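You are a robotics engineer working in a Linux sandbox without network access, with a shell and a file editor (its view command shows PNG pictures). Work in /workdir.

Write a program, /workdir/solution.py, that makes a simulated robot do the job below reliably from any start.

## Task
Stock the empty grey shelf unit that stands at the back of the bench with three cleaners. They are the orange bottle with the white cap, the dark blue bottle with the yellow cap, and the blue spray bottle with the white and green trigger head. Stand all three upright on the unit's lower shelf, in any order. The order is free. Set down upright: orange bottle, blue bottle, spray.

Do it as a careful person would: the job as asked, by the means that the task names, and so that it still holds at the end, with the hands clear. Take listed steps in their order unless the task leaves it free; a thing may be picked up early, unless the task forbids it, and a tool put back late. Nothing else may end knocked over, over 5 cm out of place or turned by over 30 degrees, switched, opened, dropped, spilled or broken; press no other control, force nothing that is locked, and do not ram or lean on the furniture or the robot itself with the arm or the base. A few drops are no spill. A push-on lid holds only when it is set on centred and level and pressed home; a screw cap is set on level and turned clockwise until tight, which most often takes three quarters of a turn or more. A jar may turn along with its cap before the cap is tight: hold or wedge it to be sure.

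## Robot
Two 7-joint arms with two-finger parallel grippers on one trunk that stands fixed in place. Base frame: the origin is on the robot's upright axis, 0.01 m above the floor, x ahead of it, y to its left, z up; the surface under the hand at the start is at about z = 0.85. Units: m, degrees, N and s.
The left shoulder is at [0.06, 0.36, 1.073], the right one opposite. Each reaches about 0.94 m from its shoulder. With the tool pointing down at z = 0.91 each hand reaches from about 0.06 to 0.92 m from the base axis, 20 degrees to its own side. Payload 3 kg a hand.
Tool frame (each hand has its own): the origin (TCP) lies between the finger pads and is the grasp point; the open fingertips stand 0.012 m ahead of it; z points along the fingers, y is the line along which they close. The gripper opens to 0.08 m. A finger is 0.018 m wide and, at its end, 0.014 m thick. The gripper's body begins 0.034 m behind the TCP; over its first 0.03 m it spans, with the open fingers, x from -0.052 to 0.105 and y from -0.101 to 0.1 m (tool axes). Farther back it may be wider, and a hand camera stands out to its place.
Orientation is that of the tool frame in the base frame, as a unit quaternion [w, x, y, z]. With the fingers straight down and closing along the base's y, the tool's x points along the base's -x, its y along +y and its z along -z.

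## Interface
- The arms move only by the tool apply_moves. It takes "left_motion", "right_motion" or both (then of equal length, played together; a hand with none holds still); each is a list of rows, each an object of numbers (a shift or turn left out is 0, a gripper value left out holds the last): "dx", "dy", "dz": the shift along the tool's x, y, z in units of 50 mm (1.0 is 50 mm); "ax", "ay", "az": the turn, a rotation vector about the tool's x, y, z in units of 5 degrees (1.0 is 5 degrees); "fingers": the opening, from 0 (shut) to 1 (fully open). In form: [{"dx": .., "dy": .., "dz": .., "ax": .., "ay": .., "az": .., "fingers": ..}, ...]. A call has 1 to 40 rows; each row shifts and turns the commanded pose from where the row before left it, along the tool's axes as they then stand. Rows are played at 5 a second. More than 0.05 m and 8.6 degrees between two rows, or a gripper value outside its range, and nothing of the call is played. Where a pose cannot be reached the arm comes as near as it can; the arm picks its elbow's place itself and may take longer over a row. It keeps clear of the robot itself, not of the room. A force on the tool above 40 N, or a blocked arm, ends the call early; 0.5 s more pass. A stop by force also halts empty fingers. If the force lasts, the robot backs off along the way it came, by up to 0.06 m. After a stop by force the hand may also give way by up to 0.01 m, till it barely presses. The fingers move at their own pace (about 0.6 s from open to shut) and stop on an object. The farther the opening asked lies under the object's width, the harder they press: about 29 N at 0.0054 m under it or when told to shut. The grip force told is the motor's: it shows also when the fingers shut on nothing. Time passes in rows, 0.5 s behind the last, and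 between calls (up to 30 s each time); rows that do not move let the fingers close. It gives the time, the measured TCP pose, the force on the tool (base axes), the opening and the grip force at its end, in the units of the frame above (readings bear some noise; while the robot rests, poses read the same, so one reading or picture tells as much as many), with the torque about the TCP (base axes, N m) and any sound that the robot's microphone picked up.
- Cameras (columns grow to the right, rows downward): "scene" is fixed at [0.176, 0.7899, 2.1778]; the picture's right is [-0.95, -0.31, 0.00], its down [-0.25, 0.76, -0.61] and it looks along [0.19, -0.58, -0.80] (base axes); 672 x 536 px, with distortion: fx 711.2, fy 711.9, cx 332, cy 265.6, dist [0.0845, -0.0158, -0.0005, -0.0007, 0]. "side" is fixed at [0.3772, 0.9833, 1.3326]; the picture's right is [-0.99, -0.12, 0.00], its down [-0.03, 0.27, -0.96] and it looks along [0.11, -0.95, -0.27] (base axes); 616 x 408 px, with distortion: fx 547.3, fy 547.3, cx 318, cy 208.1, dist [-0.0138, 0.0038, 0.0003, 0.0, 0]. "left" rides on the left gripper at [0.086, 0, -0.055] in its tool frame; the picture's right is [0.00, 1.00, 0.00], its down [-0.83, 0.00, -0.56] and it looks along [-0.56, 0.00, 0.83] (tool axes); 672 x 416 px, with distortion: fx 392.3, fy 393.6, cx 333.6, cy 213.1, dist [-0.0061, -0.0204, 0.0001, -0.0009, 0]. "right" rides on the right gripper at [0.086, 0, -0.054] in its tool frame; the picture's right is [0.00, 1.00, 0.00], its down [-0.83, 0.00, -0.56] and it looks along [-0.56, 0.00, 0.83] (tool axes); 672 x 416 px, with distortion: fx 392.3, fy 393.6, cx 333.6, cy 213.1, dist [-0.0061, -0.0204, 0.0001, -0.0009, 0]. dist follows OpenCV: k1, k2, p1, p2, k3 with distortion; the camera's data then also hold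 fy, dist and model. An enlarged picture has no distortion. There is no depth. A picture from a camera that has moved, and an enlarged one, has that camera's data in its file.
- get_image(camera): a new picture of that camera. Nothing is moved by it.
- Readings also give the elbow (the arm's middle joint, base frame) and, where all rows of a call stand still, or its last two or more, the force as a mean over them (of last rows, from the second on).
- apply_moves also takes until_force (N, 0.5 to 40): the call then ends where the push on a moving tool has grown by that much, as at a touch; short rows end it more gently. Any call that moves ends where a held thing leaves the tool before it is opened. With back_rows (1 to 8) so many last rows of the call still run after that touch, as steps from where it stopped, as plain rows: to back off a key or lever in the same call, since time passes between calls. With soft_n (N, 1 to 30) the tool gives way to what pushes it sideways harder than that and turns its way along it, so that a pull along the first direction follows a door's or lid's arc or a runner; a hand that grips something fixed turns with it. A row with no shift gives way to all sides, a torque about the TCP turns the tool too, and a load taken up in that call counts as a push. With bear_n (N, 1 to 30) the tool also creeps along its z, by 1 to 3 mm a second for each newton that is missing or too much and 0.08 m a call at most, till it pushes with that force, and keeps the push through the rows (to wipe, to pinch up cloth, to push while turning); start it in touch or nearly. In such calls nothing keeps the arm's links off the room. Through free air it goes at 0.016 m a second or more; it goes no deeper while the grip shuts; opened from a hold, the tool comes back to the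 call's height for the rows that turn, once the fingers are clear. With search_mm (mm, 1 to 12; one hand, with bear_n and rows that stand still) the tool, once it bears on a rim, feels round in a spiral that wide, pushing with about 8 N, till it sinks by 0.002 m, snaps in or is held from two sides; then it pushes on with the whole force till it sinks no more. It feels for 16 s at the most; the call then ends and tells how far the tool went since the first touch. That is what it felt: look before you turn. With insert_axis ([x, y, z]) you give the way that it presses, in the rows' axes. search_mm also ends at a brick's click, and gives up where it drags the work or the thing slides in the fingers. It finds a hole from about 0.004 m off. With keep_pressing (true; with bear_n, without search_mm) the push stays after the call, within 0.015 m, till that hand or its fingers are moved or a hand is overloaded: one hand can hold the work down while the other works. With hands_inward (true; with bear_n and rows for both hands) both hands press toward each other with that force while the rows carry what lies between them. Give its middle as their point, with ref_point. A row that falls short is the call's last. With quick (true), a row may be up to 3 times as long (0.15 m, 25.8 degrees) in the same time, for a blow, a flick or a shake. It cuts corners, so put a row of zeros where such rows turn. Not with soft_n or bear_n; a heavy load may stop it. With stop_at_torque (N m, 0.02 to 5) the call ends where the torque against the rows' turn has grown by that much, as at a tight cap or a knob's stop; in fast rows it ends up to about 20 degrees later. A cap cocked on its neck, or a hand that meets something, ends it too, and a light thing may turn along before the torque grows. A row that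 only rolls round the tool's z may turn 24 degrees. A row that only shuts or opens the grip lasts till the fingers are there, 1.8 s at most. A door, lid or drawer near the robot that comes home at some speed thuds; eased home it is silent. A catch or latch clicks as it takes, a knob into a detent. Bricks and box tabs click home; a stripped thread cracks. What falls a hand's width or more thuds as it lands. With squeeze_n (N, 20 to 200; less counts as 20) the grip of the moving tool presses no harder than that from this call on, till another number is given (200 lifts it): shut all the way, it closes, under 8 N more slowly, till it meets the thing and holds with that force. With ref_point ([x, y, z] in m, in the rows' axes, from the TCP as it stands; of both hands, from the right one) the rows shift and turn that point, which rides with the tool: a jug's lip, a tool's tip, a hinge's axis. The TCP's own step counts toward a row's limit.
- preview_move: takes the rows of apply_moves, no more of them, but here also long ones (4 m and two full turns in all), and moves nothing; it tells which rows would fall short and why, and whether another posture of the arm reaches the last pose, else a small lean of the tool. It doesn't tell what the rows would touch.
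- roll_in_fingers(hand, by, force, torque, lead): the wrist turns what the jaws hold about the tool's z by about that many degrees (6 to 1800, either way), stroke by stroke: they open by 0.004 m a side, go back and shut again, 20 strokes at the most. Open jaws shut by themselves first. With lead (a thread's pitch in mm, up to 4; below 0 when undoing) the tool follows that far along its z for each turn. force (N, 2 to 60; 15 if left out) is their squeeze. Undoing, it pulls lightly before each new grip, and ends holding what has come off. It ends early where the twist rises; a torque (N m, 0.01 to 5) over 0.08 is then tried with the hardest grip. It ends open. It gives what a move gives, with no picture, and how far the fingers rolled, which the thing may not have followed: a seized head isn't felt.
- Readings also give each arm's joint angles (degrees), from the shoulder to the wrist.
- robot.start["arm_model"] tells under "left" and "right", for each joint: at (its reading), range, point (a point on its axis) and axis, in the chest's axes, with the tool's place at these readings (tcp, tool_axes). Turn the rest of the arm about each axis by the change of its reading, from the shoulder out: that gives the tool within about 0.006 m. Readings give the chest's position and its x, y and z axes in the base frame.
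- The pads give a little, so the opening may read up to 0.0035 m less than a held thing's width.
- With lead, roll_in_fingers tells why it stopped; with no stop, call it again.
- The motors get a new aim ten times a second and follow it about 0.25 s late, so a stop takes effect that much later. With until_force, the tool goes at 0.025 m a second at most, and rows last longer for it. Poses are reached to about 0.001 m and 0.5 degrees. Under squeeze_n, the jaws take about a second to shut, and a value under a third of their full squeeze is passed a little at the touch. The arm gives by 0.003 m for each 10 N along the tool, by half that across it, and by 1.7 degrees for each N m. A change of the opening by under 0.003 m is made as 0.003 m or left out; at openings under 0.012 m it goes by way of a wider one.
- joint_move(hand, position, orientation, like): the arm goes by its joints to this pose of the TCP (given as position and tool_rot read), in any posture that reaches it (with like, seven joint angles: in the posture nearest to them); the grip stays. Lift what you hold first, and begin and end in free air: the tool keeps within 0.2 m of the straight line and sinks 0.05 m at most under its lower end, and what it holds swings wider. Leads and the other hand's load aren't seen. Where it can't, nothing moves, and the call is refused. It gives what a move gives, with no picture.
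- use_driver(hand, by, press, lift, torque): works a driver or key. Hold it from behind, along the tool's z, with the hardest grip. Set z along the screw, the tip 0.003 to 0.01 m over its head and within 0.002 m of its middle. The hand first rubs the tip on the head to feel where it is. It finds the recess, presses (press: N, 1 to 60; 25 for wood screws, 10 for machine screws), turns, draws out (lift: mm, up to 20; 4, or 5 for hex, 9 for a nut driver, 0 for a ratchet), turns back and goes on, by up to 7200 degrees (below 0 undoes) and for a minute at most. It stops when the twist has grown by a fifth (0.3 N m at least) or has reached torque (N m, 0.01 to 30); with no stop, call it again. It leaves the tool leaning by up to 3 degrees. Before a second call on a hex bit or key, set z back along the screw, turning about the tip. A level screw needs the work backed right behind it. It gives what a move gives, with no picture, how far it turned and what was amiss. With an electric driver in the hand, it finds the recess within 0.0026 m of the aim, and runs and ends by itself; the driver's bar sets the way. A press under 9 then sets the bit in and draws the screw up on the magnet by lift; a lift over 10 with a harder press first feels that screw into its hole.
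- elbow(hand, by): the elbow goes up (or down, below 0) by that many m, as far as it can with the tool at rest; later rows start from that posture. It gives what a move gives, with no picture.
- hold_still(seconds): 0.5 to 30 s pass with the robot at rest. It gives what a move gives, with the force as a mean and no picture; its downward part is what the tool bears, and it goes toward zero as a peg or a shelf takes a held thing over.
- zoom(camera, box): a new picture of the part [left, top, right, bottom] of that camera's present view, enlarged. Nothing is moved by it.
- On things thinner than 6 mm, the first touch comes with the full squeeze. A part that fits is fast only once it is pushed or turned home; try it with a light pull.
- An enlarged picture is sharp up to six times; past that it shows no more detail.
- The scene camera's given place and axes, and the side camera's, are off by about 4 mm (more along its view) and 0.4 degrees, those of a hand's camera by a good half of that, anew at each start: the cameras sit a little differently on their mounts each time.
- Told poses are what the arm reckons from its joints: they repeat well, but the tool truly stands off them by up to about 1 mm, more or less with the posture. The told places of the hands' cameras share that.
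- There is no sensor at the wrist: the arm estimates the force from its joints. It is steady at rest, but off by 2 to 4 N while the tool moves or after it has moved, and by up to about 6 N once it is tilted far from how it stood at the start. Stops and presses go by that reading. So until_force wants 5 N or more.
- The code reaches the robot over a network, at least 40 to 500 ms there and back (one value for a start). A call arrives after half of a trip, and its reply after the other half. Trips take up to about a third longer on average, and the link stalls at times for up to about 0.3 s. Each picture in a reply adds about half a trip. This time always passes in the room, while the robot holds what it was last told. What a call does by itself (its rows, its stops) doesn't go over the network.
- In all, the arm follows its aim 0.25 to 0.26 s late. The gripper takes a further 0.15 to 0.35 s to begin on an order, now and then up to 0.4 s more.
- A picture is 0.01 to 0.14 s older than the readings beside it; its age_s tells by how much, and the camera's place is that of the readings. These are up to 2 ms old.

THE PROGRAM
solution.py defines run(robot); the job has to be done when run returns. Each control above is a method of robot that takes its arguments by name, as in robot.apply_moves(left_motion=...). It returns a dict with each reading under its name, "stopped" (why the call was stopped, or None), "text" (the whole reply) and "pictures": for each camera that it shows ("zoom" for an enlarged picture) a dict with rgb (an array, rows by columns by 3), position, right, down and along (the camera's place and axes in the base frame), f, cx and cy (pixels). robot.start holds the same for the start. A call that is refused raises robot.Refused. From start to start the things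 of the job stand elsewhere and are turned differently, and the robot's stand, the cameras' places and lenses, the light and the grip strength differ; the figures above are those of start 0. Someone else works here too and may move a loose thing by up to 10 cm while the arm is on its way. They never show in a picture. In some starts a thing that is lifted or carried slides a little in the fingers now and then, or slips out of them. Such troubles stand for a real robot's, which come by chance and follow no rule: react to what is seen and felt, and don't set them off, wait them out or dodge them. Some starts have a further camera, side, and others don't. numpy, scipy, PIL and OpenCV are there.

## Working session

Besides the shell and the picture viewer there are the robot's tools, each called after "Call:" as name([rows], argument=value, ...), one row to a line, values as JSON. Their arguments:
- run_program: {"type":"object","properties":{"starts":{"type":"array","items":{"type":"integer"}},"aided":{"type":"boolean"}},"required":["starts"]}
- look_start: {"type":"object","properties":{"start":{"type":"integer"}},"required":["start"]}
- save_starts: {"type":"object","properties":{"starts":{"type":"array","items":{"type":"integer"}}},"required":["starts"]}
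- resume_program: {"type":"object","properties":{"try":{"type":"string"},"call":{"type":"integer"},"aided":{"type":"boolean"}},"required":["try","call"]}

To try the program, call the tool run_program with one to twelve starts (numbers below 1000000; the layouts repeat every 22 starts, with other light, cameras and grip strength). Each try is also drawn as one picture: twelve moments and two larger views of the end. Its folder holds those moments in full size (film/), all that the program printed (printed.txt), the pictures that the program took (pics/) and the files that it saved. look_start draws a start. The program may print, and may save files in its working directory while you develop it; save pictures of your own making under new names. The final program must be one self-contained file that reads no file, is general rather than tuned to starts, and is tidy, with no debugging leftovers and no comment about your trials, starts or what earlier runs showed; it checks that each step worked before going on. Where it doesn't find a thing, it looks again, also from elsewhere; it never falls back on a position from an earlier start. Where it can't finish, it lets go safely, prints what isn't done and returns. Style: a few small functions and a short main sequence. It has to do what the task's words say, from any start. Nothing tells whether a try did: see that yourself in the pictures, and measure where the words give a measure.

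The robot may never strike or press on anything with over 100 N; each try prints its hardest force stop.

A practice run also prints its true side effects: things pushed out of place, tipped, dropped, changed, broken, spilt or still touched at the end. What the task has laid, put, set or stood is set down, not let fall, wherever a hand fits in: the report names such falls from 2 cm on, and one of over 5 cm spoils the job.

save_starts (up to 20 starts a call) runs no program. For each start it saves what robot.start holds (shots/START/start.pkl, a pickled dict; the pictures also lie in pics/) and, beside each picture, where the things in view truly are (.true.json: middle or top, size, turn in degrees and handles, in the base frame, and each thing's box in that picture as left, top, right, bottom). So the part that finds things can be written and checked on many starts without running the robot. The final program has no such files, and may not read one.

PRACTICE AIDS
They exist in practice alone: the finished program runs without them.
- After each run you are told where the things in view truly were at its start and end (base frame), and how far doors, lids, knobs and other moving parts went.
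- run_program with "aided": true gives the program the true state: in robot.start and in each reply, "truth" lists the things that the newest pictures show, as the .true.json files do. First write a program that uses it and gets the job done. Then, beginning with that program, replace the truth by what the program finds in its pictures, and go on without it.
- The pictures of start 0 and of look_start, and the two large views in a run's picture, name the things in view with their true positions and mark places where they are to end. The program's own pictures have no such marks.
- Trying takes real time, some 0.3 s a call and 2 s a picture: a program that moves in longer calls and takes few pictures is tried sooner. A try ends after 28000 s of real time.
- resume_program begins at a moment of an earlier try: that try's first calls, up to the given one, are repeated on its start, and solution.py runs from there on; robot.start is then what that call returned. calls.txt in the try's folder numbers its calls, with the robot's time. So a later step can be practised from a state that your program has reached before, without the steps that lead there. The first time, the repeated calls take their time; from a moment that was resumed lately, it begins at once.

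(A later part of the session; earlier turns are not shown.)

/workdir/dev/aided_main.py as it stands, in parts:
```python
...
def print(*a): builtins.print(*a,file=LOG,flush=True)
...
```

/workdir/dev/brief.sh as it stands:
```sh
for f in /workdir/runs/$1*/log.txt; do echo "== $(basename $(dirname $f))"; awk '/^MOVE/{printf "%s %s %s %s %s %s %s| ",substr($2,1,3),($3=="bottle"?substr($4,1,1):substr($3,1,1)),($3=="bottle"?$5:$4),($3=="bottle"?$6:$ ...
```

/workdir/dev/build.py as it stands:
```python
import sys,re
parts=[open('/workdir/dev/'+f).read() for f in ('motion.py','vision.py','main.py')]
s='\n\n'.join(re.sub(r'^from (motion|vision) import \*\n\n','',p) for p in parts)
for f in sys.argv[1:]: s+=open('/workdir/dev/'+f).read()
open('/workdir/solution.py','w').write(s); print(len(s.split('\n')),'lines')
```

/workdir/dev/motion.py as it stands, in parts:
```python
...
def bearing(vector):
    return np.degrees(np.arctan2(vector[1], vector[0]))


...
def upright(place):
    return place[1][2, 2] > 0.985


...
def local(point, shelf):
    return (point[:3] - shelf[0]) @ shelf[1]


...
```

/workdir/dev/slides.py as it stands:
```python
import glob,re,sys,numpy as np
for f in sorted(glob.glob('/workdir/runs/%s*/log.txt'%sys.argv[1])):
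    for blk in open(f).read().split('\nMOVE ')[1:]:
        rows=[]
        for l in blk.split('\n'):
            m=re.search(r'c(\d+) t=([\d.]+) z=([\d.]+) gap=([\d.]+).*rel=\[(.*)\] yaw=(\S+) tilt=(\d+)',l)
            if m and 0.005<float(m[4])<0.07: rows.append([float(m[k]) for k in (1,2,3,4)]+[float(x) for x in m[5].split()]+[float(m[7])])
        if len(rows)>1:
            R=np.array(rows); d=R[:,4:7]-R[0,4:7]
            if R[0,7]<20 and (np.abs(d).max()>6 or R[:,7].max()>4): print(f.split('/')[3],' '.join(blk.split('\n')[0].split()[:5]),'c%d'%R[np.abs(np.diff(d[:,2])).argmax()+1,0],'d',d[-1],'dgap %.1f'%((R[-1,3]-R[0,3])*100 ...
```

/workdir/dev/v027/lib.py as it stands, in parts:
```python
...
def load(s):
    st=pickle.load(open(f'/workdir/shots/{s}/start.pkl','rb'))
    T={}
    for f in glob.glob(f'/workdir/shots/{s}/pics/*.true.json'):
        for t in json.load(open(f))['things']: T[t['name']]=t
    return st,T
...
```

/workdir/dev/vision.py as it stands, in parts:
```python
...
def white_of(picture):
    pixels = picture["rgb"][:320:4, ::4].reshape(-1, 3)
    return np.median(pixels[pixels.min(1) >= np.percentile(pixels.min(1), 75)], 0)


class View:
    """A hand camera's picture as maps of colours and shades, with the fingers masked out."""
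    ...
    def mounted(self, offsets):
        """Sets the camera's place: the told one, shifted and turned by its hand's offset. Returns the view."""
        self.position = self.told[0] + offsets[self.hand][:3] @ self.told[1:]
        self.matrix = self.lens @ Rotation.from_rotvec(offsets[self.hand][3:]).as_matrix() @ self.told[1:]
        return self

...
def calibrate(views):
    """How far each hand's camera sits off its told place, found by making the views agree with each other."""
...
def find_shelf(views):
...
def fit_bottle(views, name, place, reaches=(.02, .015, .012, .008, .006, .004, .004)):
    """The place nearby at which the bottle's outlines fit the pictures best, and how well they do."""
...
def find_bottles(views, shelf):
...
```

View /workdir/runs/032_start113/film.png

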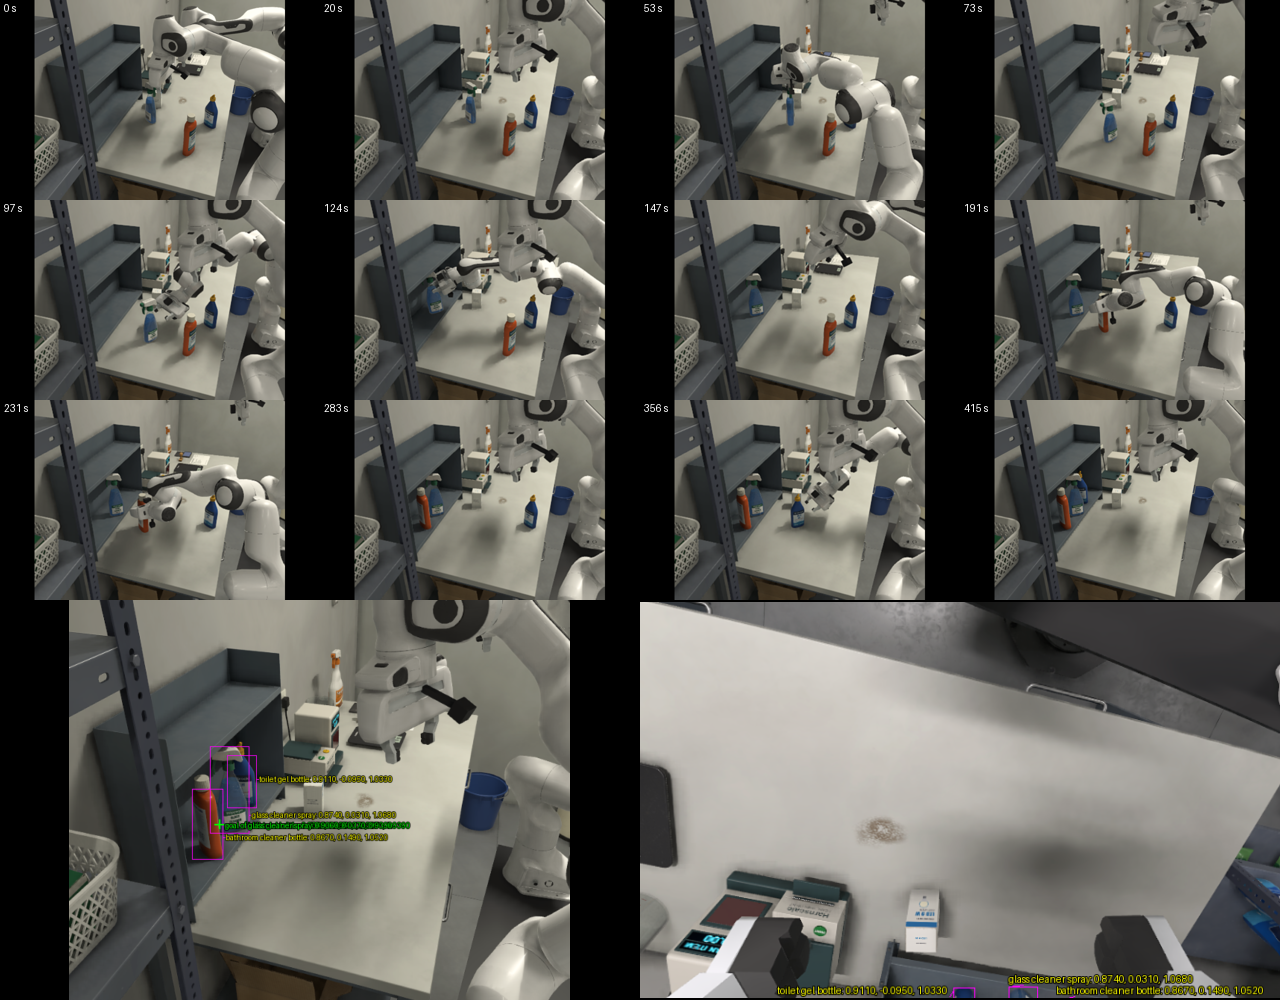

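Call:
run_program(starts=[118,119,120,121,122])

```text
start 118: the program ran to its end; ended at 305 s after 134 calls; force stops 0; side effects: none; picture: runs/033_start118/film.png
truly, at the start (base frame, m): bathroom cleaner bottle middle [0.371, 0.136, 0.976], turned 174.0 degrees; lower display shelf top [0.891, -0.006, 0.933], turned -89.0 degrees; toilet gel bottle middle [0.347, -0.073, 0.957], turned -76.0 degrees; glass cleaner spray middle [0.658, -0.2, 0.992], turned 5.0 degrees; front glass spray trigger middle [0.627, -0.202, 1.076], turned to -0.0 degrees (shut 0.0, open 20.0); bathroom cleaner cap middle [0.371, 0.136, 1.078], turned 174.0 degrees; boxed bulb middle [0.723, -0.318, 0.921], turned -77.0 degrees; print key middle [0.731, -0.458, 0.965], slid to -0.0 (shut 0.0, open 0.002); toilet gel cap middle [0.347, -0.073, 1.058], turned -76.0 degrees; clear key middle [0.732, -0.513, 0.965], slid to -0.0 (shut 0.0, open 0.002); labeller roll lid middle [0.818, -0.487, 0.969], turned to -0.0 degrees (shut 0.0, open 105.0)
truly, at the end (base frame, m): bathroom cleaner bottle middle [0.865, 0.118, 1.046], turned -177.0 degrees; lower display shelf top [0.891, -0.006, 0.933], turned -89.0 degrees; toilet gel bottle middle [0.884, -0.132, 1.027], turned -152.0 degrees; glass cleaner spray middle [0.886, -0.012, 1.062], turned 139.0 degrees
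truly, parts that move: front glass spray trigger turns from 0 (shut) to 20 (open) degrees: -0 at the start, -0 to -0 on the way, -0 at the end; print key slides from 0 (shut) to 2 (open) mm: -0 at the start, -0 to -0 on the way, -0 at the end; clear key slides from 0 (shut) to 2 (open) mm: -0 at the start, -0 to -0 on the way, -0 at the end; labeller roll lid turns from 0 (shut) to 105 (open) degrees: -0 at the start, -0 to -0 on the way, -0 at the end; left bench drawer slides from 0 (shut) to 330 (open) mm: 0 at the start, 0 to 0 on the way, 0 at the end
All three stand on the lower shelf.

start 119: the program ran to its end; ended at 305 s after 136 calls; force stops 0; side effects: none; picture: runs/033_start119/film.png
truly, at the start (base frame, m): bathroom cleaner bottle middle [0.343, 0.186, 0.981], turned -104.0 degrees; lower display shelf top [0.878, 0.05, 0.938], turned -88.0 degrees; toilet gel bottle middle [0.266, -0.23, 0.962], turned 126.0 degrees; glass cleaner spray middle [0.632, 0.089, 0.997], turned -33.0 degrees; front glass spray trigger middle [0.605, 0.106, 1.082], turned to -0.0 degrees (shut 0.0, open 20.0); boxed bulb middle [0.689, -0.222, 0.926], turned -76.0 degrees; bathroom cleaner cap middle [0.343, 0.186, 1.083], turned -104.0 degrees; print key middle [0.73, -0.406, 0.97], slid to -0.0 (shut 0.0, open 0.002); clear key middle [0.732, -0.461, 0.97], slid to -0.0 (shut 0.0, open 0.002); labeller roll lid middle [0.817, -0.433, 0.974], turned to -0.0 degrees (shut 0.0, open 105.0); toilet gel cap middle [0.266, -0.23, 1.063], turned 126.0 degrees; price labeller middle [0.781, -0.494, 0.976], turned -88.0 degrees
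truly, at the end (base frame, m): bathroom cleaner bottle middle [0.874, -0.076, 1.051], turned -164.0 degrees; lower display shelf top [0.878, 0.05, 0.938], turned -88.0 degrees; toilet gel bottle middle [0.865, 0.175, 1.032], turned 156.0 degrees; glass cleaner spray middle [0.875, 0.055, 1.067], turned -139.0 degrees
truly, parts that move: front glass spray trigger turns from 0 (shut) to 20 (open) degrees: -0 at the start, -0 to -0 on the way, -0 at the end; print key slides from 0 (shut) to 2 (open) mm: -0 at the start, -0 to -0 on the way, -0 at the end; clear key slides from 0 (shut) to 2 (open) mm: -0 at the start, -0 to -0 on the way, -0 at the end; labeller roll lid turns from 0 (shut) to 105 (open) degrees: -0 at the start, -0 to -0 on the way, -0 at the end; left bench drawer slides from 0 (shut) to 330 (open) mm: 0 at the start, 0 to 0 on the way, 0 at the end
All three stand on the lower shelf.

start 120: the program ran to its end; ended at 322 s after 130 calls; force stops 0; side effects: none; picture: runs/033_start120/film.png
truly, at the start (base frame, m): bathroom cleaner bottle middle [0.338, 0.188, 0.971], turned -24.0 degrees; lower display shelf top [0.888, 0.083, 0.928], turned -89.0 degrees; toilet gel bottle middle [0.483, 0.116, 0.952], turned -143.0 degrees; glass cleaner spray middle [0.698, 0.13, 0.987], turned -101.0 degrees; toilet gel cap middle [0.483, 0.116, 1.053], turned -143.0 degrees; front glass spray trigger middle [0.704, 0.161, 1.072], turned to -0.0 degrees (shut 0.0, open 20.0); bathroom cleaner cap middle [0.338, 0.188, 1.073], turned -24.0 degrees; boxed bulb middle [0.69, -0.16, 0.916], turned -77.0 degrees; print key middle [0.726, -0.368, 0.96], slid to -0.0 (shut 0.0, open 0.002); clear key middle [0.727, -0.423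, 0.96], slid to -0.0 (shut 0.0, open 0.002); labeller roll lid middle [0.813, -0.397, 0.964], turned to -0.0 degrees (shut 0.0, open 105.0)
truly, at the end (base frame, m): bathroom cleaner bottle middle [0.877, 0.21, 1.041], turned -17.0 degrees; lower display shelf top [0.888, 0.083, 0.928], turned -89.0 degrees; toilet gel bottle middle [0.88, 0.084, 1.022], turned 155.0 degrees; glass cleaner spray middle [0.886, -0.037, 1.057], turned -152.0 degrees
truly, parts that move: front glass spray trigger turns from 0 (shut) to 20 (open) degrees: -0 at the start, -0 to -0 on the way, -0 at the end; print key slides from 0 (shut) to 2 (open) mm: -0 at the start, -0 to -0 on the way, -0 at the end; clear key slides from 0 (shut) to 2 (open) mm: -0 at the start, -0 to -0 on the way, -0 at the end; labeller roll lid turns from 0 (shut) to 105 (open) degrees: -0 at the start, -0 to -0 on the way, -0 at the end; left bench drawer slides from 0 (shut) to 330 (open) mm: 0 at the start, 0 to 0 on the way, 0 at the end
All three stand on the lower shelf.

start 121: the program ran to its end; ended at 468 s after 176 calls; force stops 0; side effects: none; picture: runs/033_start121/film.png
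truly, at the start (base frame, m): bathroom cleaner bottle middle [0.444, 0.232, 0.983], turned -98.0 degrees; lower display shelf top [0.932, 0.112, 0.94], turned -90.0 degrees; toilet gel bottle middle [0.534, -0.208, 0.964], turned -24.0 degrees; glass cleaner spray middle [0.574, 0.181, 0.999], turned -77.0 degrees; bathroom cleaner cap middle [0.444, 0.232, 1.084], turned -98.0 degrees; front glass spray trigger middle [0.567, 0.212, 1.083], turned to -0.0 degrees (shut 0.0, open 20.0); toilet gel cap middle [0.534, -0.208, 1.065], turned -24.0 degrees; print key middle [0.763, -0.336, 0.972], slid to -0.0 (shut 0.0, open 0.002); boxed bulb middle [0.694, -0.196, 0.927], turned -78.0 degrees; clear key middle [0.762, -0.391, 0.972], slid to -0.0 (shut 0.0, open 0.002); labeller roll lid middle [0.849, -0.367, 0.976], turned to -0.0 degrees (shut 0.0, open 105.0); price labeller middle [0.81, -0.427, 0.977], turned -90.0 degrees
truly, at the end (base frame, m): bathroom cleaner bottle middle [0.921, 0.238, 1.053], turned 168.0 degrees; lower display shelf top [0.932, 0.112, 0.94], turned -90.0 degrees; toilet gel bottle middle [0.921, -0.011, 1.034], turned 3.0 degrees; glass cleaner spray middle [0.928, 0.112, 1.069], turned 176.0 degrees
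truly, parts that move: front glass spray trigger turns from 0 (shut) to 20 (open) degrees: -0 at the start, -0 to -0 on the way, -0 at the end; print key slides from 0 (shut) to 2 (open) mm: -0 at the start, -0 to -0 on the way, -0 at the end; clear key slides from 0 (shut) to 2 (open) mm: -0 at the start, -0 to -0 on the way, -0 at the end; labeller roll lid turns from 0 (shut) to 105 (open) degrees: -0 at the start, -0 to -0 on the way, -0 at the end
All three stand on the lower shelf.

start 122: the program ran to its end; ended at 411 s after 181 calls; force stops 0; side effects: none; picture: runs/033_start122/film.png
truly, at the start (base frame, m): bathroom cleaner bottle middle [0.35, 0.097, 0.969], turned 128.0 degrees; lower display shelf top [0.878, -0.027, 0.926], turned -88.0 degrees; toilet gel bottle middle [0.455, -0.025, 0.95], turned 96.0 degrees; glass cleaner spray middle [0.585, 0.019, 0.985], turned -83.0 degrees; bathroom cleaner cap middle [0.35, 0.097, 1.071], turned 128.0 degrees; front glass spray trigger middle [0.582, 0.05, 1.07], turned to -0.0 degrees (shut 0.0, open 20.0); toilet gel cap middle [0.455, -0.025, 1.051], turned 96.0 degrees; boxed bulb middle [0.687, -0.303, 0.914], turned -76.0 degrees; print key middle [0.727, -0.482, 0.958], slid to -0.0 (shut 0.0, open 0.002); clear key middle [0.729, -0.537, 0.958], slid to -0.0 (shut 0.0, open 0.002); labeller roll lid middle [0.814, -0.51, 0.962], turned to -0.0 degrees (shut 0.0, open 105.0)
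truly, at the end (base frame, m): bathroom cleaner bottle middle [0.863, 0.096, 1.04], turned 167.0 degrees; lower display shelf top [0.878, -0.027, 0.926], turned -88.0 degrees; toilet gel bottle middle [0.866, -0.16, 1.02], turned 15.0 degrees; glass cleaner spray middle [0.875, -0.024, 1.055], turned -143.0 degrees
truly, parts that move: front glass spray trigger turns from 0 (shut) to 20 (open) degrees: -0 at the start, -0 to -0 on the way, -0 at the end; print key slides from 0 (shut) to 2 (open) mm: -0 at the start, -0 to -0 on the way, -0 at the end; clear key slides from 0 (shut) to 2 (open) mm: -0 at the start, -0 to -0 on the way, -0 at the end; labeller roll lid turns from 0 (shut) to 105 (open) degrees: -0 at the start, -0 to -0 on the way, -0 at the end; left bench drawer slides from 0 (shut) to 330 (open) mm: 0 at the start, 0 to 0 on the way, 0 at the end
All three stand on the lower shelf.
```

View /workdir/runs/033_start122/film.png

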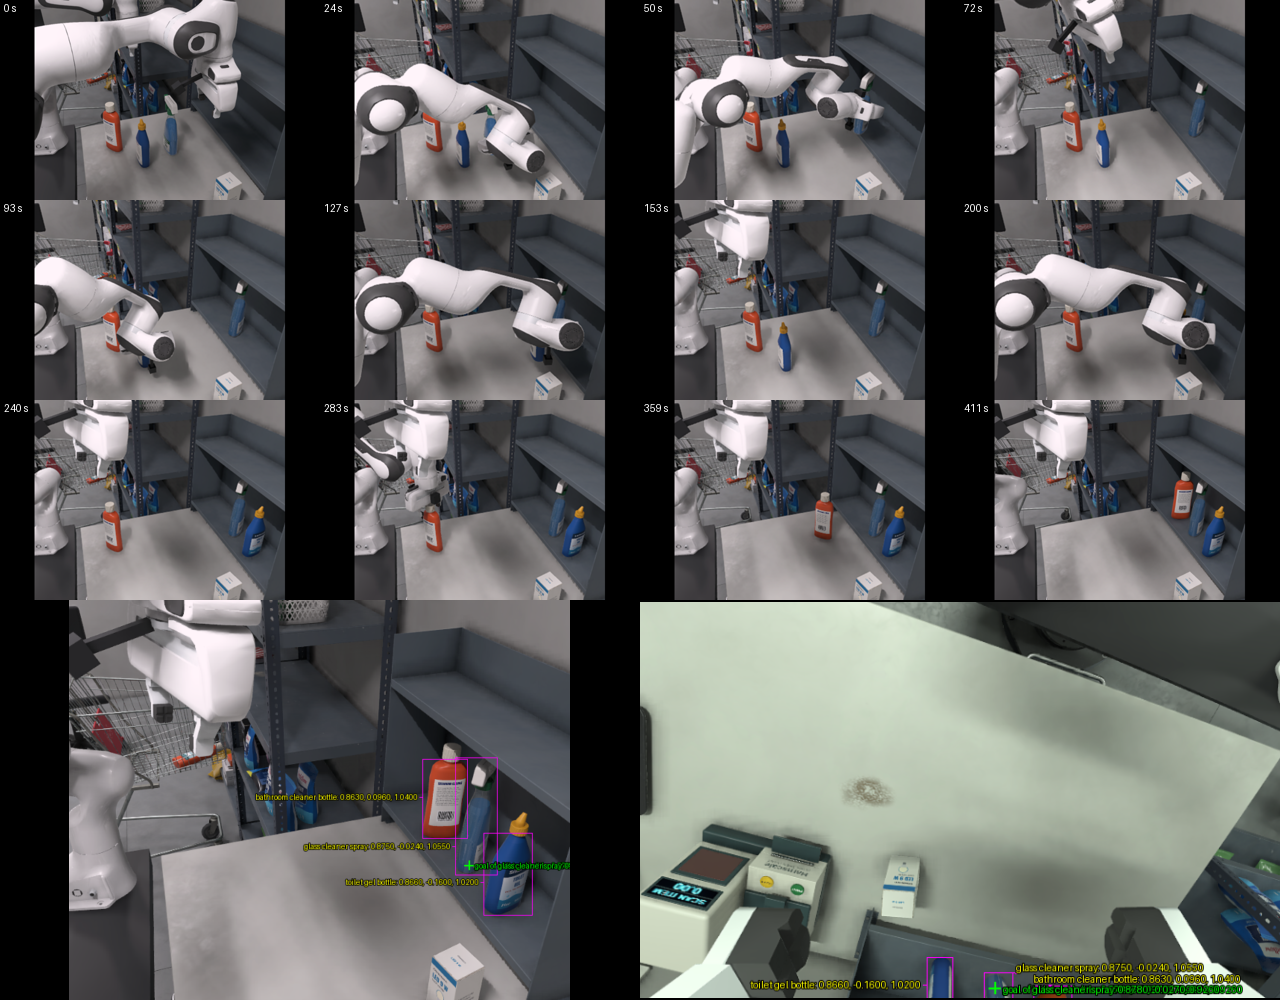

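```bash
cd /workdir; cat > dev/moves.py <<'E'
import glob,sys,json,numpy as np
for d in sorted(glob.glob('/workdir/runs/%s*'%sys.argv[1])):
    c=[l.split()[-1] for l in open(d+'/calls.txt')]; out=[]
    for k in range(1,len(c)-1):
        if c[k]=='get_image' and 'get_image' not in (c[k-1],c[k+1]):
            n=c[k+1:].index('get_image'); f=glob.glob(d+'/pics/*.json'); out.append(f'c{k+1}:{n}')
    print(d.split('/')[-1],len(out),*out)
E
python dev/moves.py '03[23]'; ls runs/033_start122/pics | grep png | tr '\n' ' '
```

```text
032_start113 6 c13:11 c36:14 c62:12 c86:13 c111:12 c135:13
032_start114 5 c13:9 c34:12 c58:16 c86:11 c109:14
032_start115 4 c13:12 c37:15 c64:12 c88:12
032_start116 5 c13:17 c42:12 c66:13 c90:11 c113:14
032_start117 4 c13:15 c40:17 c69:12 c93:14
033_start118 5 c13:12 c37:13 c61:12 c85:13 c109:16
033_start119 5 c13:11 c36:12 c60:18 c90:14 c115:12
033_start120 5 c13:14 c39:11 c62:12 c86:12 c109:12
033_start121 7 c13:15 c40:13 c65:3 c79:14 c105:14 c131:12 c155:12
033_start122 7 c13:15 c40:18 c70:16 c98:7 c117:9 c137:11 c160:12
000_left.png 000_right.png 000_scene.png 000_side.png 002_left.png 003_right.png 006_left.png 007_right.png 009_left.png 010_right.png 016_right.png 038_left.png 039_right.png 041_left.png 042_right.png 045_left.png 046_right.png 052_right.png 079_left.png 080_right.png 082_left.png 083_right.png 085_left.png 086_right.png 091_right.png 113_left.png 114_right.png 116_left.png 117_right.png 119_left.png 120_right.png 125_left.png 134_left.png 135_right.png 137_left.png 138_right.png 141_left.png 142_right.png 146_left.png 158_left.png 159_right.png 161_left.png 162_right.png 164_left.png 165_right.png 169_left.png 182_left.png 183_right.png 185_left.png 186_right.png 188_left.png 189_right.png 194_left.png 208_left.png 209_right.png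 212_left.png 213_right.png 215_left.png 216_right.png 
```

```bash
cd /workdir/dev; python build.py hooks.py
```

```text
970 lines
```

Call:
run_program(starts=[122,121], aided=true)

```text
start 122: the program ran to its end; ended at 252 s after 113 calls; force stops 0; side effects: none; picture: runs/034_start122/film.png
truly, at the start (base frame, m): bathroom cleaner bottle middle [0.35, 0.097, 0.969], turned 128.0 degrees; lower display shelf top [0.878, -0.027, 0.926], turned -88.0 degrees; toilet gel bottle middle [0.455, -0.025, 0.95], turned 96.0 degrees; glass cleaner spray middle [0.585, 0.019, 0.985], turned -83.0 degrees; bathroom cleaner cap middle [0.35, 0.097, 1.071], turned 128.0 degrees; front glass spray trigger middle [0.582, 0.05, 1.07], turned to -0.0 degrees (shut 0.0, open 20.0); toilet gel cap middle [0.455, -0.025, 1.051], turned 96.0 degrees; boxed bulb middle [0.687, -0.303, 0.914], turned -76.0 degrees; print key middle [0.727, -0.482, 0.958], slid to -0.0 (shut 0.0, open 0.002); clear key middle [0.729, -0.537, 0.958], slid to -0.0 (shut 0.0, open 0.002); labeller roll lid middle [0.814, -0.51, 0.962], turned to -0.0 degrees (shut 0.0, open 105.0)
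truly, at the end (base frame, m): bathroom cleaner bottle middle [0.865, 0.1, 1.039], turned 168.0 degrees; lower display shelf top [0.878, -0.027, 0.926], turned -88.0 degrees; toilet gel bottle middle [0.873, -0.153, 1.02], turned 31.0 degrees; glass cleaner spray middle [0.874, -0.024, 1.055], turned -150.0 degrees
truly, parts that move: front glass spray trigger turns from 0 (shut) to 20 (open) degrees: -0 at the start, -0 to -0 on the way, -0 at the end; print key slides from 0 (shut) to 2 (open) mm: -0 at the start, -0 to -0 on the way, -0 at the end; clear key slides from 0 (shut) to 2 (open) mm: -0 at the start, -0 to -0 on the way, -0 at the end; labeller roll lid turns from 0 (shut) to 105 (open) degrees: -0 at the start, -0 to -0 on the way, -0 at the end; left bench drawer slides from 0 (shut) to 330 (open) mm: 0 at the start, 0 to 0 on the way, 0 at the end
All three stand on the lower shelf.

start 121: the program ran to its end; ended at 430 s after 160 calls; force stops 0; side effects: none; picture: runs/034_start121/film.png
truly, at the start (base frame, m): bathroom cleaner bottle middle [0.444, 0.232, 0.983], turned -98.0 degrees; lower display shelf top [0.932, 0.112, 0.94], turned -90.0 degrees; toilet gel bottle middle [0.534, -0.208, 0.964], turned -24.0 degrees; glass cleaner spray middle [0.574, 0.181, 0.999], turned -77.0 degrees; bathroom cleaner cap middle [0.444, 0.232, 1.084], turned -98.0 degrees; front glass spray trigger middle [0.567, 0.212, 1.083], turned to -0.0 degrees (shut 0.0, open 20.0); toilet gel cap middle [0.534, -0.208, 1.065], turned -24.0 degrees; print key middle [0.763, -0.336, 0.972], slid to -0.0 (shut 0.0, open 0.002); boxed bulb middle [0.694, -0.196, 0.927], turned -78.0 degrees; clear key middle [0.762, -0.391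, 0.972], slid to -0.0 (shut 0.0, open 0.002); labeller roll lid middle [0.849, -0.367, 0.976], turned to -0.0 degrees (shut 0.0, open 105.0); price labeller middle [0.81, -0.427, 0.977], turned -90.0 degrees
truly, at the end (base frame, m): bathroom cleaner bottle middle [0.924, 0.237, 1.053], turned 167.0 degrees; lower display shelf top [0.932, 0.112, 0.94], turned -90.0 degrees; toilet gel bottle middle [0.923, -0.01, 1.034], turned 2.0 degrees; glass cleaner spray middle [0.929, 0.112, 1.069], turned 175.0 degrees
truly, parts that move: front glass spray trigger turns from 0 (shut) to 20 (open) degrees: -0 at the start, -0 to -0 on the way, -0 at the end; print key slides from 0 (shut) to 2 (open) mm: -0 at the start, -0 to -0 on the way, -0 at the end; clear key slides from 0 (shut) to 2 (open) mm: -0 at the start, -0 to -0 on the way, -0 at the end; labeller roll lid turns from 0 (shut) to 105 (open) degrees: -0 at the start, -0 to -0 on the way, -0 at the end
All three stand on the lower shelf.
```

```bash
cd /workdir; bash dev/brief.sh 034 | grep -v '^$'; python dev/slides.py 034; grep -m1 -A20 "MOVE blue" runs/034_start122/log.txt | cut -c1-110; cd dev; python build.py
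```

```text
== 034_start121
blu r h-24>2 d35>35   2s| ora l h54>-15 d65>65   42s| spr r h104>-42 d65>65   15s| spr l h-40>-2 d35>35   1s| ora l h11>-42 d65>65   2s| ora l h-42>-14 d22>22   1s| 
== 034_start122
spr r h97>34 d22>22   1s| blu r h94>28 d22>22   2s| ora l h-53>-40 d90>90   2s| ora l h-40>-12 d35>35   1s| 
MOVE blue bottle right h94>28 d22>22 z0.967 cost 1.07 to [ -10. -126.    0.] 2s
   homed
   c41 t=90.2 z=0.967 gap=0.0794 g=0 Fz=0.5 rel=[  9.  -1. -17.] yaw=3 tilt=0
   c42 t=92.3 z=0.968 gap=0.0437 g=29 Fz=1.1 rel=[  9.  -0. -17.] yaw=3 tilt=0
   c43 t=96.2 z=1.062 gap=0.0437 g=29 Fz=-3.8 rel=[  9.   0. -17.] yaw=3 tilt=1
   c44 t=100.4 z=1.062 gap=0.0437 g=29 Fz=-5.1 rel=[ 10.   0. -17.] yaw=3 tilt=1
   c45 t=104.6 z=1.062 gap=0.0437 g=29 Fz=-5.4 rel=[  9.   0. -17.] yaw=3 tilt=1
   c46 t=108.8 z=1.063 gap=0.0437 g=29 Fz=-3.7 rel=[  9.  -1. -17.] yaw=3 tilt=1
   c47 t=111.8 z=1.066 gap=0.0437 g=29 Fz=-5.2 rel=[ 10.  -0. -17.] yaw=3 tilt=1
   c48 t=115.0 z=1.068 gap=0.0437 g=28 Fz=-4.3 rel=[  9.   0. -17.] yaw=3 tilt=0
   c49 t=118.0 z=1.071 gap=0.0437 g=29 Fz=-5.3 rel=[  9.   0. -17.] yaw=3 tilt=1
   c50 t=121.3 z=1.072 gap=0.0437 g=29 Fz=-4.3 rel=[  9.  -0. -17.] yaw=3 tilt=1
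   c51 t=124.7 z=1.071 gap=0.0437 g=29 Fz=-4.0 rel=[  9.   1. -17.] yaw=3 tilt=1
   c52 t=127.2 z=1.038 gap=0.0437 g=29 Fz=-3.8 rel=[  9.   0. -17.] yaw=3 tilt=0 touch
   c53 t=128.4 z=1.038 gap=0.0794 g=0 Fz=-0.4 rel=[  9.   0. -18.] yaw=3 tilt=0
   c54 t=130.0 z=1.037 gap=0.0794 g=0 Fz=0.3 rel=[ 79.  -0. -17.] yaw=3 tilt=0
   c55 t=136.6 z=1.450 gap=0.0794 g=0 Fz=-1.1 rel=[ 599.  -30. -430.] yaw=11 tilt=0
SURVEY c65 ev5 n=6 ora up [-524.  142.  -70.] err[-1. -1. -1.] -1 | blu SHELF [ -11. -129.    0.] err[-2. -3. 
MOVE orange bottle left h-53>-40 d90>90 z1.065 cost 0.12 to [-200.  123.  -70.] 2s
   homed
   c69 t=161.2 z=1.065 gap=0.0801 g=0 Fz=0.8 rel=[ -1.   2. -96.] yaw=-179 tilt=0
899 lines
```

```bash
cd /workdir; sed -n '40,58p;70,86p;98,105p;117,126p' runs/033_start122/calls.txt | awk '{printf "%s:%s ",$1,$2}'; cat > dev/x_show.py <<'E'

def run(robot):
    s=robot.start; print(s.get('stopped'),{k:s[k] for k in s if k.startswith('right_') and 'elbow' not in k})
    print([(t['name'],t['centre'],t['yaw'],t['tilt']) for t in robot.get_image(camera='right').get('truth',[]) if 'gel bottle' in t['name']])
E
cd dev; python build.py x_show.py
```

```text
40:86.8 41:90.7 42:92.5 43:96.5 44:100.7 45:104.7 46:108.9 47:112.3 48:115.8 49:119.4 50:126.6 51:133.8 52:139.4 53:143.6 54:144.6 55:145.8 56:147.4 57:152.8 58:154.3 70:174.6 71:178.4 72:180.5 73:184.5 74:188.5 75:192.5 76:196.4 77:199.8 78:203.2 79:206.6 80:210.0 81:213.3 82:215.6 83:216.7 84:218.3 85:226.1 86:227.7 98:246.2 99:250.1 100:251.4 101:253.5 102:254.9 103:256.5 104:259.4 105:261.0 117:279.2 118:283.0 119:284.4 120:287.6 121:291.9 122:293.5 123:294.9 124:296.4 125:299.8 126:301.4 903 lines
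```

Call:
resume_program(try="033_start122", call=49, aided=true)

```text
start 122: the program ran to its end; ended at 120 s after 1 calls; force stops 0; side effects: toilet gel is still touched; picture: runs/035_start122/film.png
truly, at the start (base frame, m): bathroom cleaner bottle middle [0.35, 0.097, 0.969], turned 128.0 degrees; lower display shelf top [0.878, -0.027, 0.926], turned -88.0 degrees; toilet gel bottle middle [0.455, -0.025, 0.95], turned 96.0 degrees; glass cleaner spray middle [0.585, 0.019, 0.985], turned -83.0 degrees; bathroom cleaner cap middle [0.35, 0.097, 1.071], turned 128.0 degrees; front glass spray trigger middle [0.582, 0.05, 1.07], turned to -0.0 degrees (shut 0.0, open 20.0); toilet gel cap middle [0.455, -0.025, 1.051], turned 96.0 degrees; boxed bulb middle [0.687, -0.303, 0.914], turned -76.0 degrees; print key middle [0.727, -0.482, 0.958], slid to -0.0 (shut 0.0, open 0.002); clear key middle [0.729, -0.537, 0.958], slid to -0.0 (shut 0.0, open 0.002); labeller roll lid middle [0.814, -0.51, 0.962], turned to -0.0 degrees (shut 0.0, open 105.0)
truly, at the end (base frame, m): bathroom cleaner bottle middle [0.35, 0.097, 0.969], turned 128.0 degrees; lower display shelf top [0.878, -0.027, 0.926], turned -88.0 degrees; toilet gel bottle middle [0.732, -0.157, 1.047], turned 17.0 degrees; glass cleaner spray middle [0.875, -0.024, 1.055], turned -143.0 degrees; toilet gel cap middle [0.743, -0.153, 1.148], turned 17.0 degrees; boxed bulb middle [0.687, -0.303, 0.914], turned -76.0 degrees; front glass spray trigger middle [0.9, -0.005, 1.14], turned to -0.0 degrees (shut 0.0, open 20.0); print key middle [0.727, -0.482, 0.958], slid to -0.0 (shut 0.0, open 0.002); labeller roll lid middle [0.814, -0.51, 0.962], turned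 to -0.0 degrees (shut 0.0, open 105.0); clear key middle [0.729, -0.537, 0.958], slid to -0.0 (shut 0.0, open 0.002); bathroom cleaner cap middle [0.35, 0.097, 1.071], turned 128.0 degrees
truly, parts that move: front glass spray trigger turns from 0 (shut) to 20 (open) degrees: -0 at the start, -0 to -0 on the way, -0 at the end; print key slides from 0 (shut) to 2 (open) mm: -0 at the start, -0 to -0 on the way, -0 at the end; clear key slides from 0 (shut) to 2 (open) mm: -0 at the start, -0 to -0 on the way, -0 at the end; labeller roll lid turns from 0 (shut) to 105 (open) degrees: -0 at the start, -0 to -0 on the way, -0 at the end; left bench drawer slides from 0 (shut) to 330 (open) mm: 0 at the start, 0 to 0 on the way, 0 at the end
None {'right_position': [0.7148, -0.1624, 1.0744], 'right_tool_rot': [0.461, -0.123, 0.876, 0.066], 'right_ft_force': [-1.7, 1.0, -4.2], 'right_torque': [-0.04, 0.18, 0.0], 'right_finger_gap': 0.0416, 'right_grip_force': 25.4, 'right_joint angles': [64.9, 20.7, -43.5, 110.5, 107.6, 2.3, -91.9]}
[('toilet gel bottle', [0.732, -0.157, 1.047], 17.0, 6)]
```

```bash
cd /workdir/dev; python build.py; cat > replay.py <<'E'
import glob,json,sys
from vision import *
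np.set_printoptions(precision=0,suppress=True,linewidth=200)
def pics(run):
    out=[]
    for f in sorted(glob.glob(f'/workdir/runs/{run}/pics/*.png')):
        k,h=f.split('/')[-1][:-4].split('_')
        if int(k): out.append((int(k),h,{**json.load(open(f[:-3]+'json')),'rgb':cv2.imread(f)[:,:,::-1].copy()}))
    return out
def surveys(run):
    P=pics(run); wh={}; cur=[]
    for k,h,p in P+[(0,None,None)]:
        if p and p['position'][2]>1.31: cur.append(View(p,h,wh.setdefault(h,white_of(p))))
        elif cur:
            o=calibrate(cur); yield k,[v.mounted(o) for v in cur],p and View(p,h,wh[h]).mounted(o); cur=[]
if __name__=='__main__':
    sh=None
    for k,V,c in surveys(sys.argv[1]):
        sh=sh or find_shelf(V); W=find_bottles(V,sh)
        print(k,len(V),' | '.join(f"{n[:3]} {local(p[0],sh)*1000} {bearing(p[1][:,0]):.0f}{'' if upright(p) else ' FALLEN'} {fit_bottle([c],n,p,[.005])[1] if c else 0:.2f}" for n,p in W.items()),flush=True)
E
OMP_NUM_THREADS=1 python replay.py 033_start121
```

```text
899 lines
16 6 ora [-489.  124.  -70.] 84 0.00 | blu [-400. -319.  -70.] -23 0.35 | spr [-356.   65.  -70.] -76 0.00
53 6 ora [-489.  123.  -70.] -96 0.29 | blu [ -12. -124.    0.] 3 0.00 | spr [-356.   64.  -70.] -76 0.35
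85 6 ora [-347. -181.  -70.] 15 0.00 | blu [ -11. -125.    0.] 4 0.00 | spr [-356.   63.  -70.] -77 0.17
102 6 ora [-347. -179.  -70.] 14 0.00 | blu [ -12. -124.    0.] 3 0.00 | spr [-357.   64.  -70.] -76 0.23
132 6 ora [-347. -179.  -70.] 14 0.28 | blu [ -11. -124.    0.] 3 0.30 | spr [-271.  -69.  -70.] 141 0.24
161 6 ora [-348. -180.  -70.] 14 0.40 | blu [ -13. -125.    0.] 3 0.22 | spr [-13.  -2.   0.] 175 0.14
187 6 ora [-199.  120.  -70.] -43 0.36 | blu [ -12. -124.    0.] 3 0.16 | spr [-12.  -1.   0.] 173 0.10
0 6 ora [-11. 125.   0.] 169 0.00 | blu [ -12. -124.    0.] 4 0.00 | spr [-11.  -1.   0.] 176 0.00
```

```bash
cd /workdir; cmp solution.py dev/solution_v032.py && echo same; wc -l solution.py; ls; ls dev
```

```text
same
898 solution.py
dev
pics
runs
shots
solution.py
start0
a.png
a.txt
aided_main.py
b.png
b.txt
brief.sh
build.py
collect_main.py
cover.py
cstat.py
data.py
digest.py
eprof.py
ev.py
hooks.py
lib.py
m1.py
m2.py
m3.py
main.py
main_v018.py
mos.py
motion.py
motion_old.py
motion_v017.py
moves.py
o1.txt
o2.txt
ov.py
p0.txt
p1.txt
rack.py
replay.py
scenes0.png
scenes1.png
slides.py
slides2.py
solution_v027.py
solution_v032.py
t10.py
t11.py
t12.py
t13.py
t14.py
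t15.py
t16.py
t17.py
t4.py
t5.py
t6.py
t7.py
t8.py
t9.py
tbot.py
tcal.py
tcal2.py
tclose.py
tdiag.py
tdiag2.py
tfall.py
tflip.py
topple.py
tpert.py
tplan.py
trand.py
treach.py
truthw.py
tshelf.py
tsurv.py
tyaw.py
v025
v027
vision.py
w14.pkl
w4.pkl
w58.pkl
x1.py
x_depth.py
x_else.py
x_lift.py
x_show.py
x_slide.py
x_spr.py
xsec.py
```

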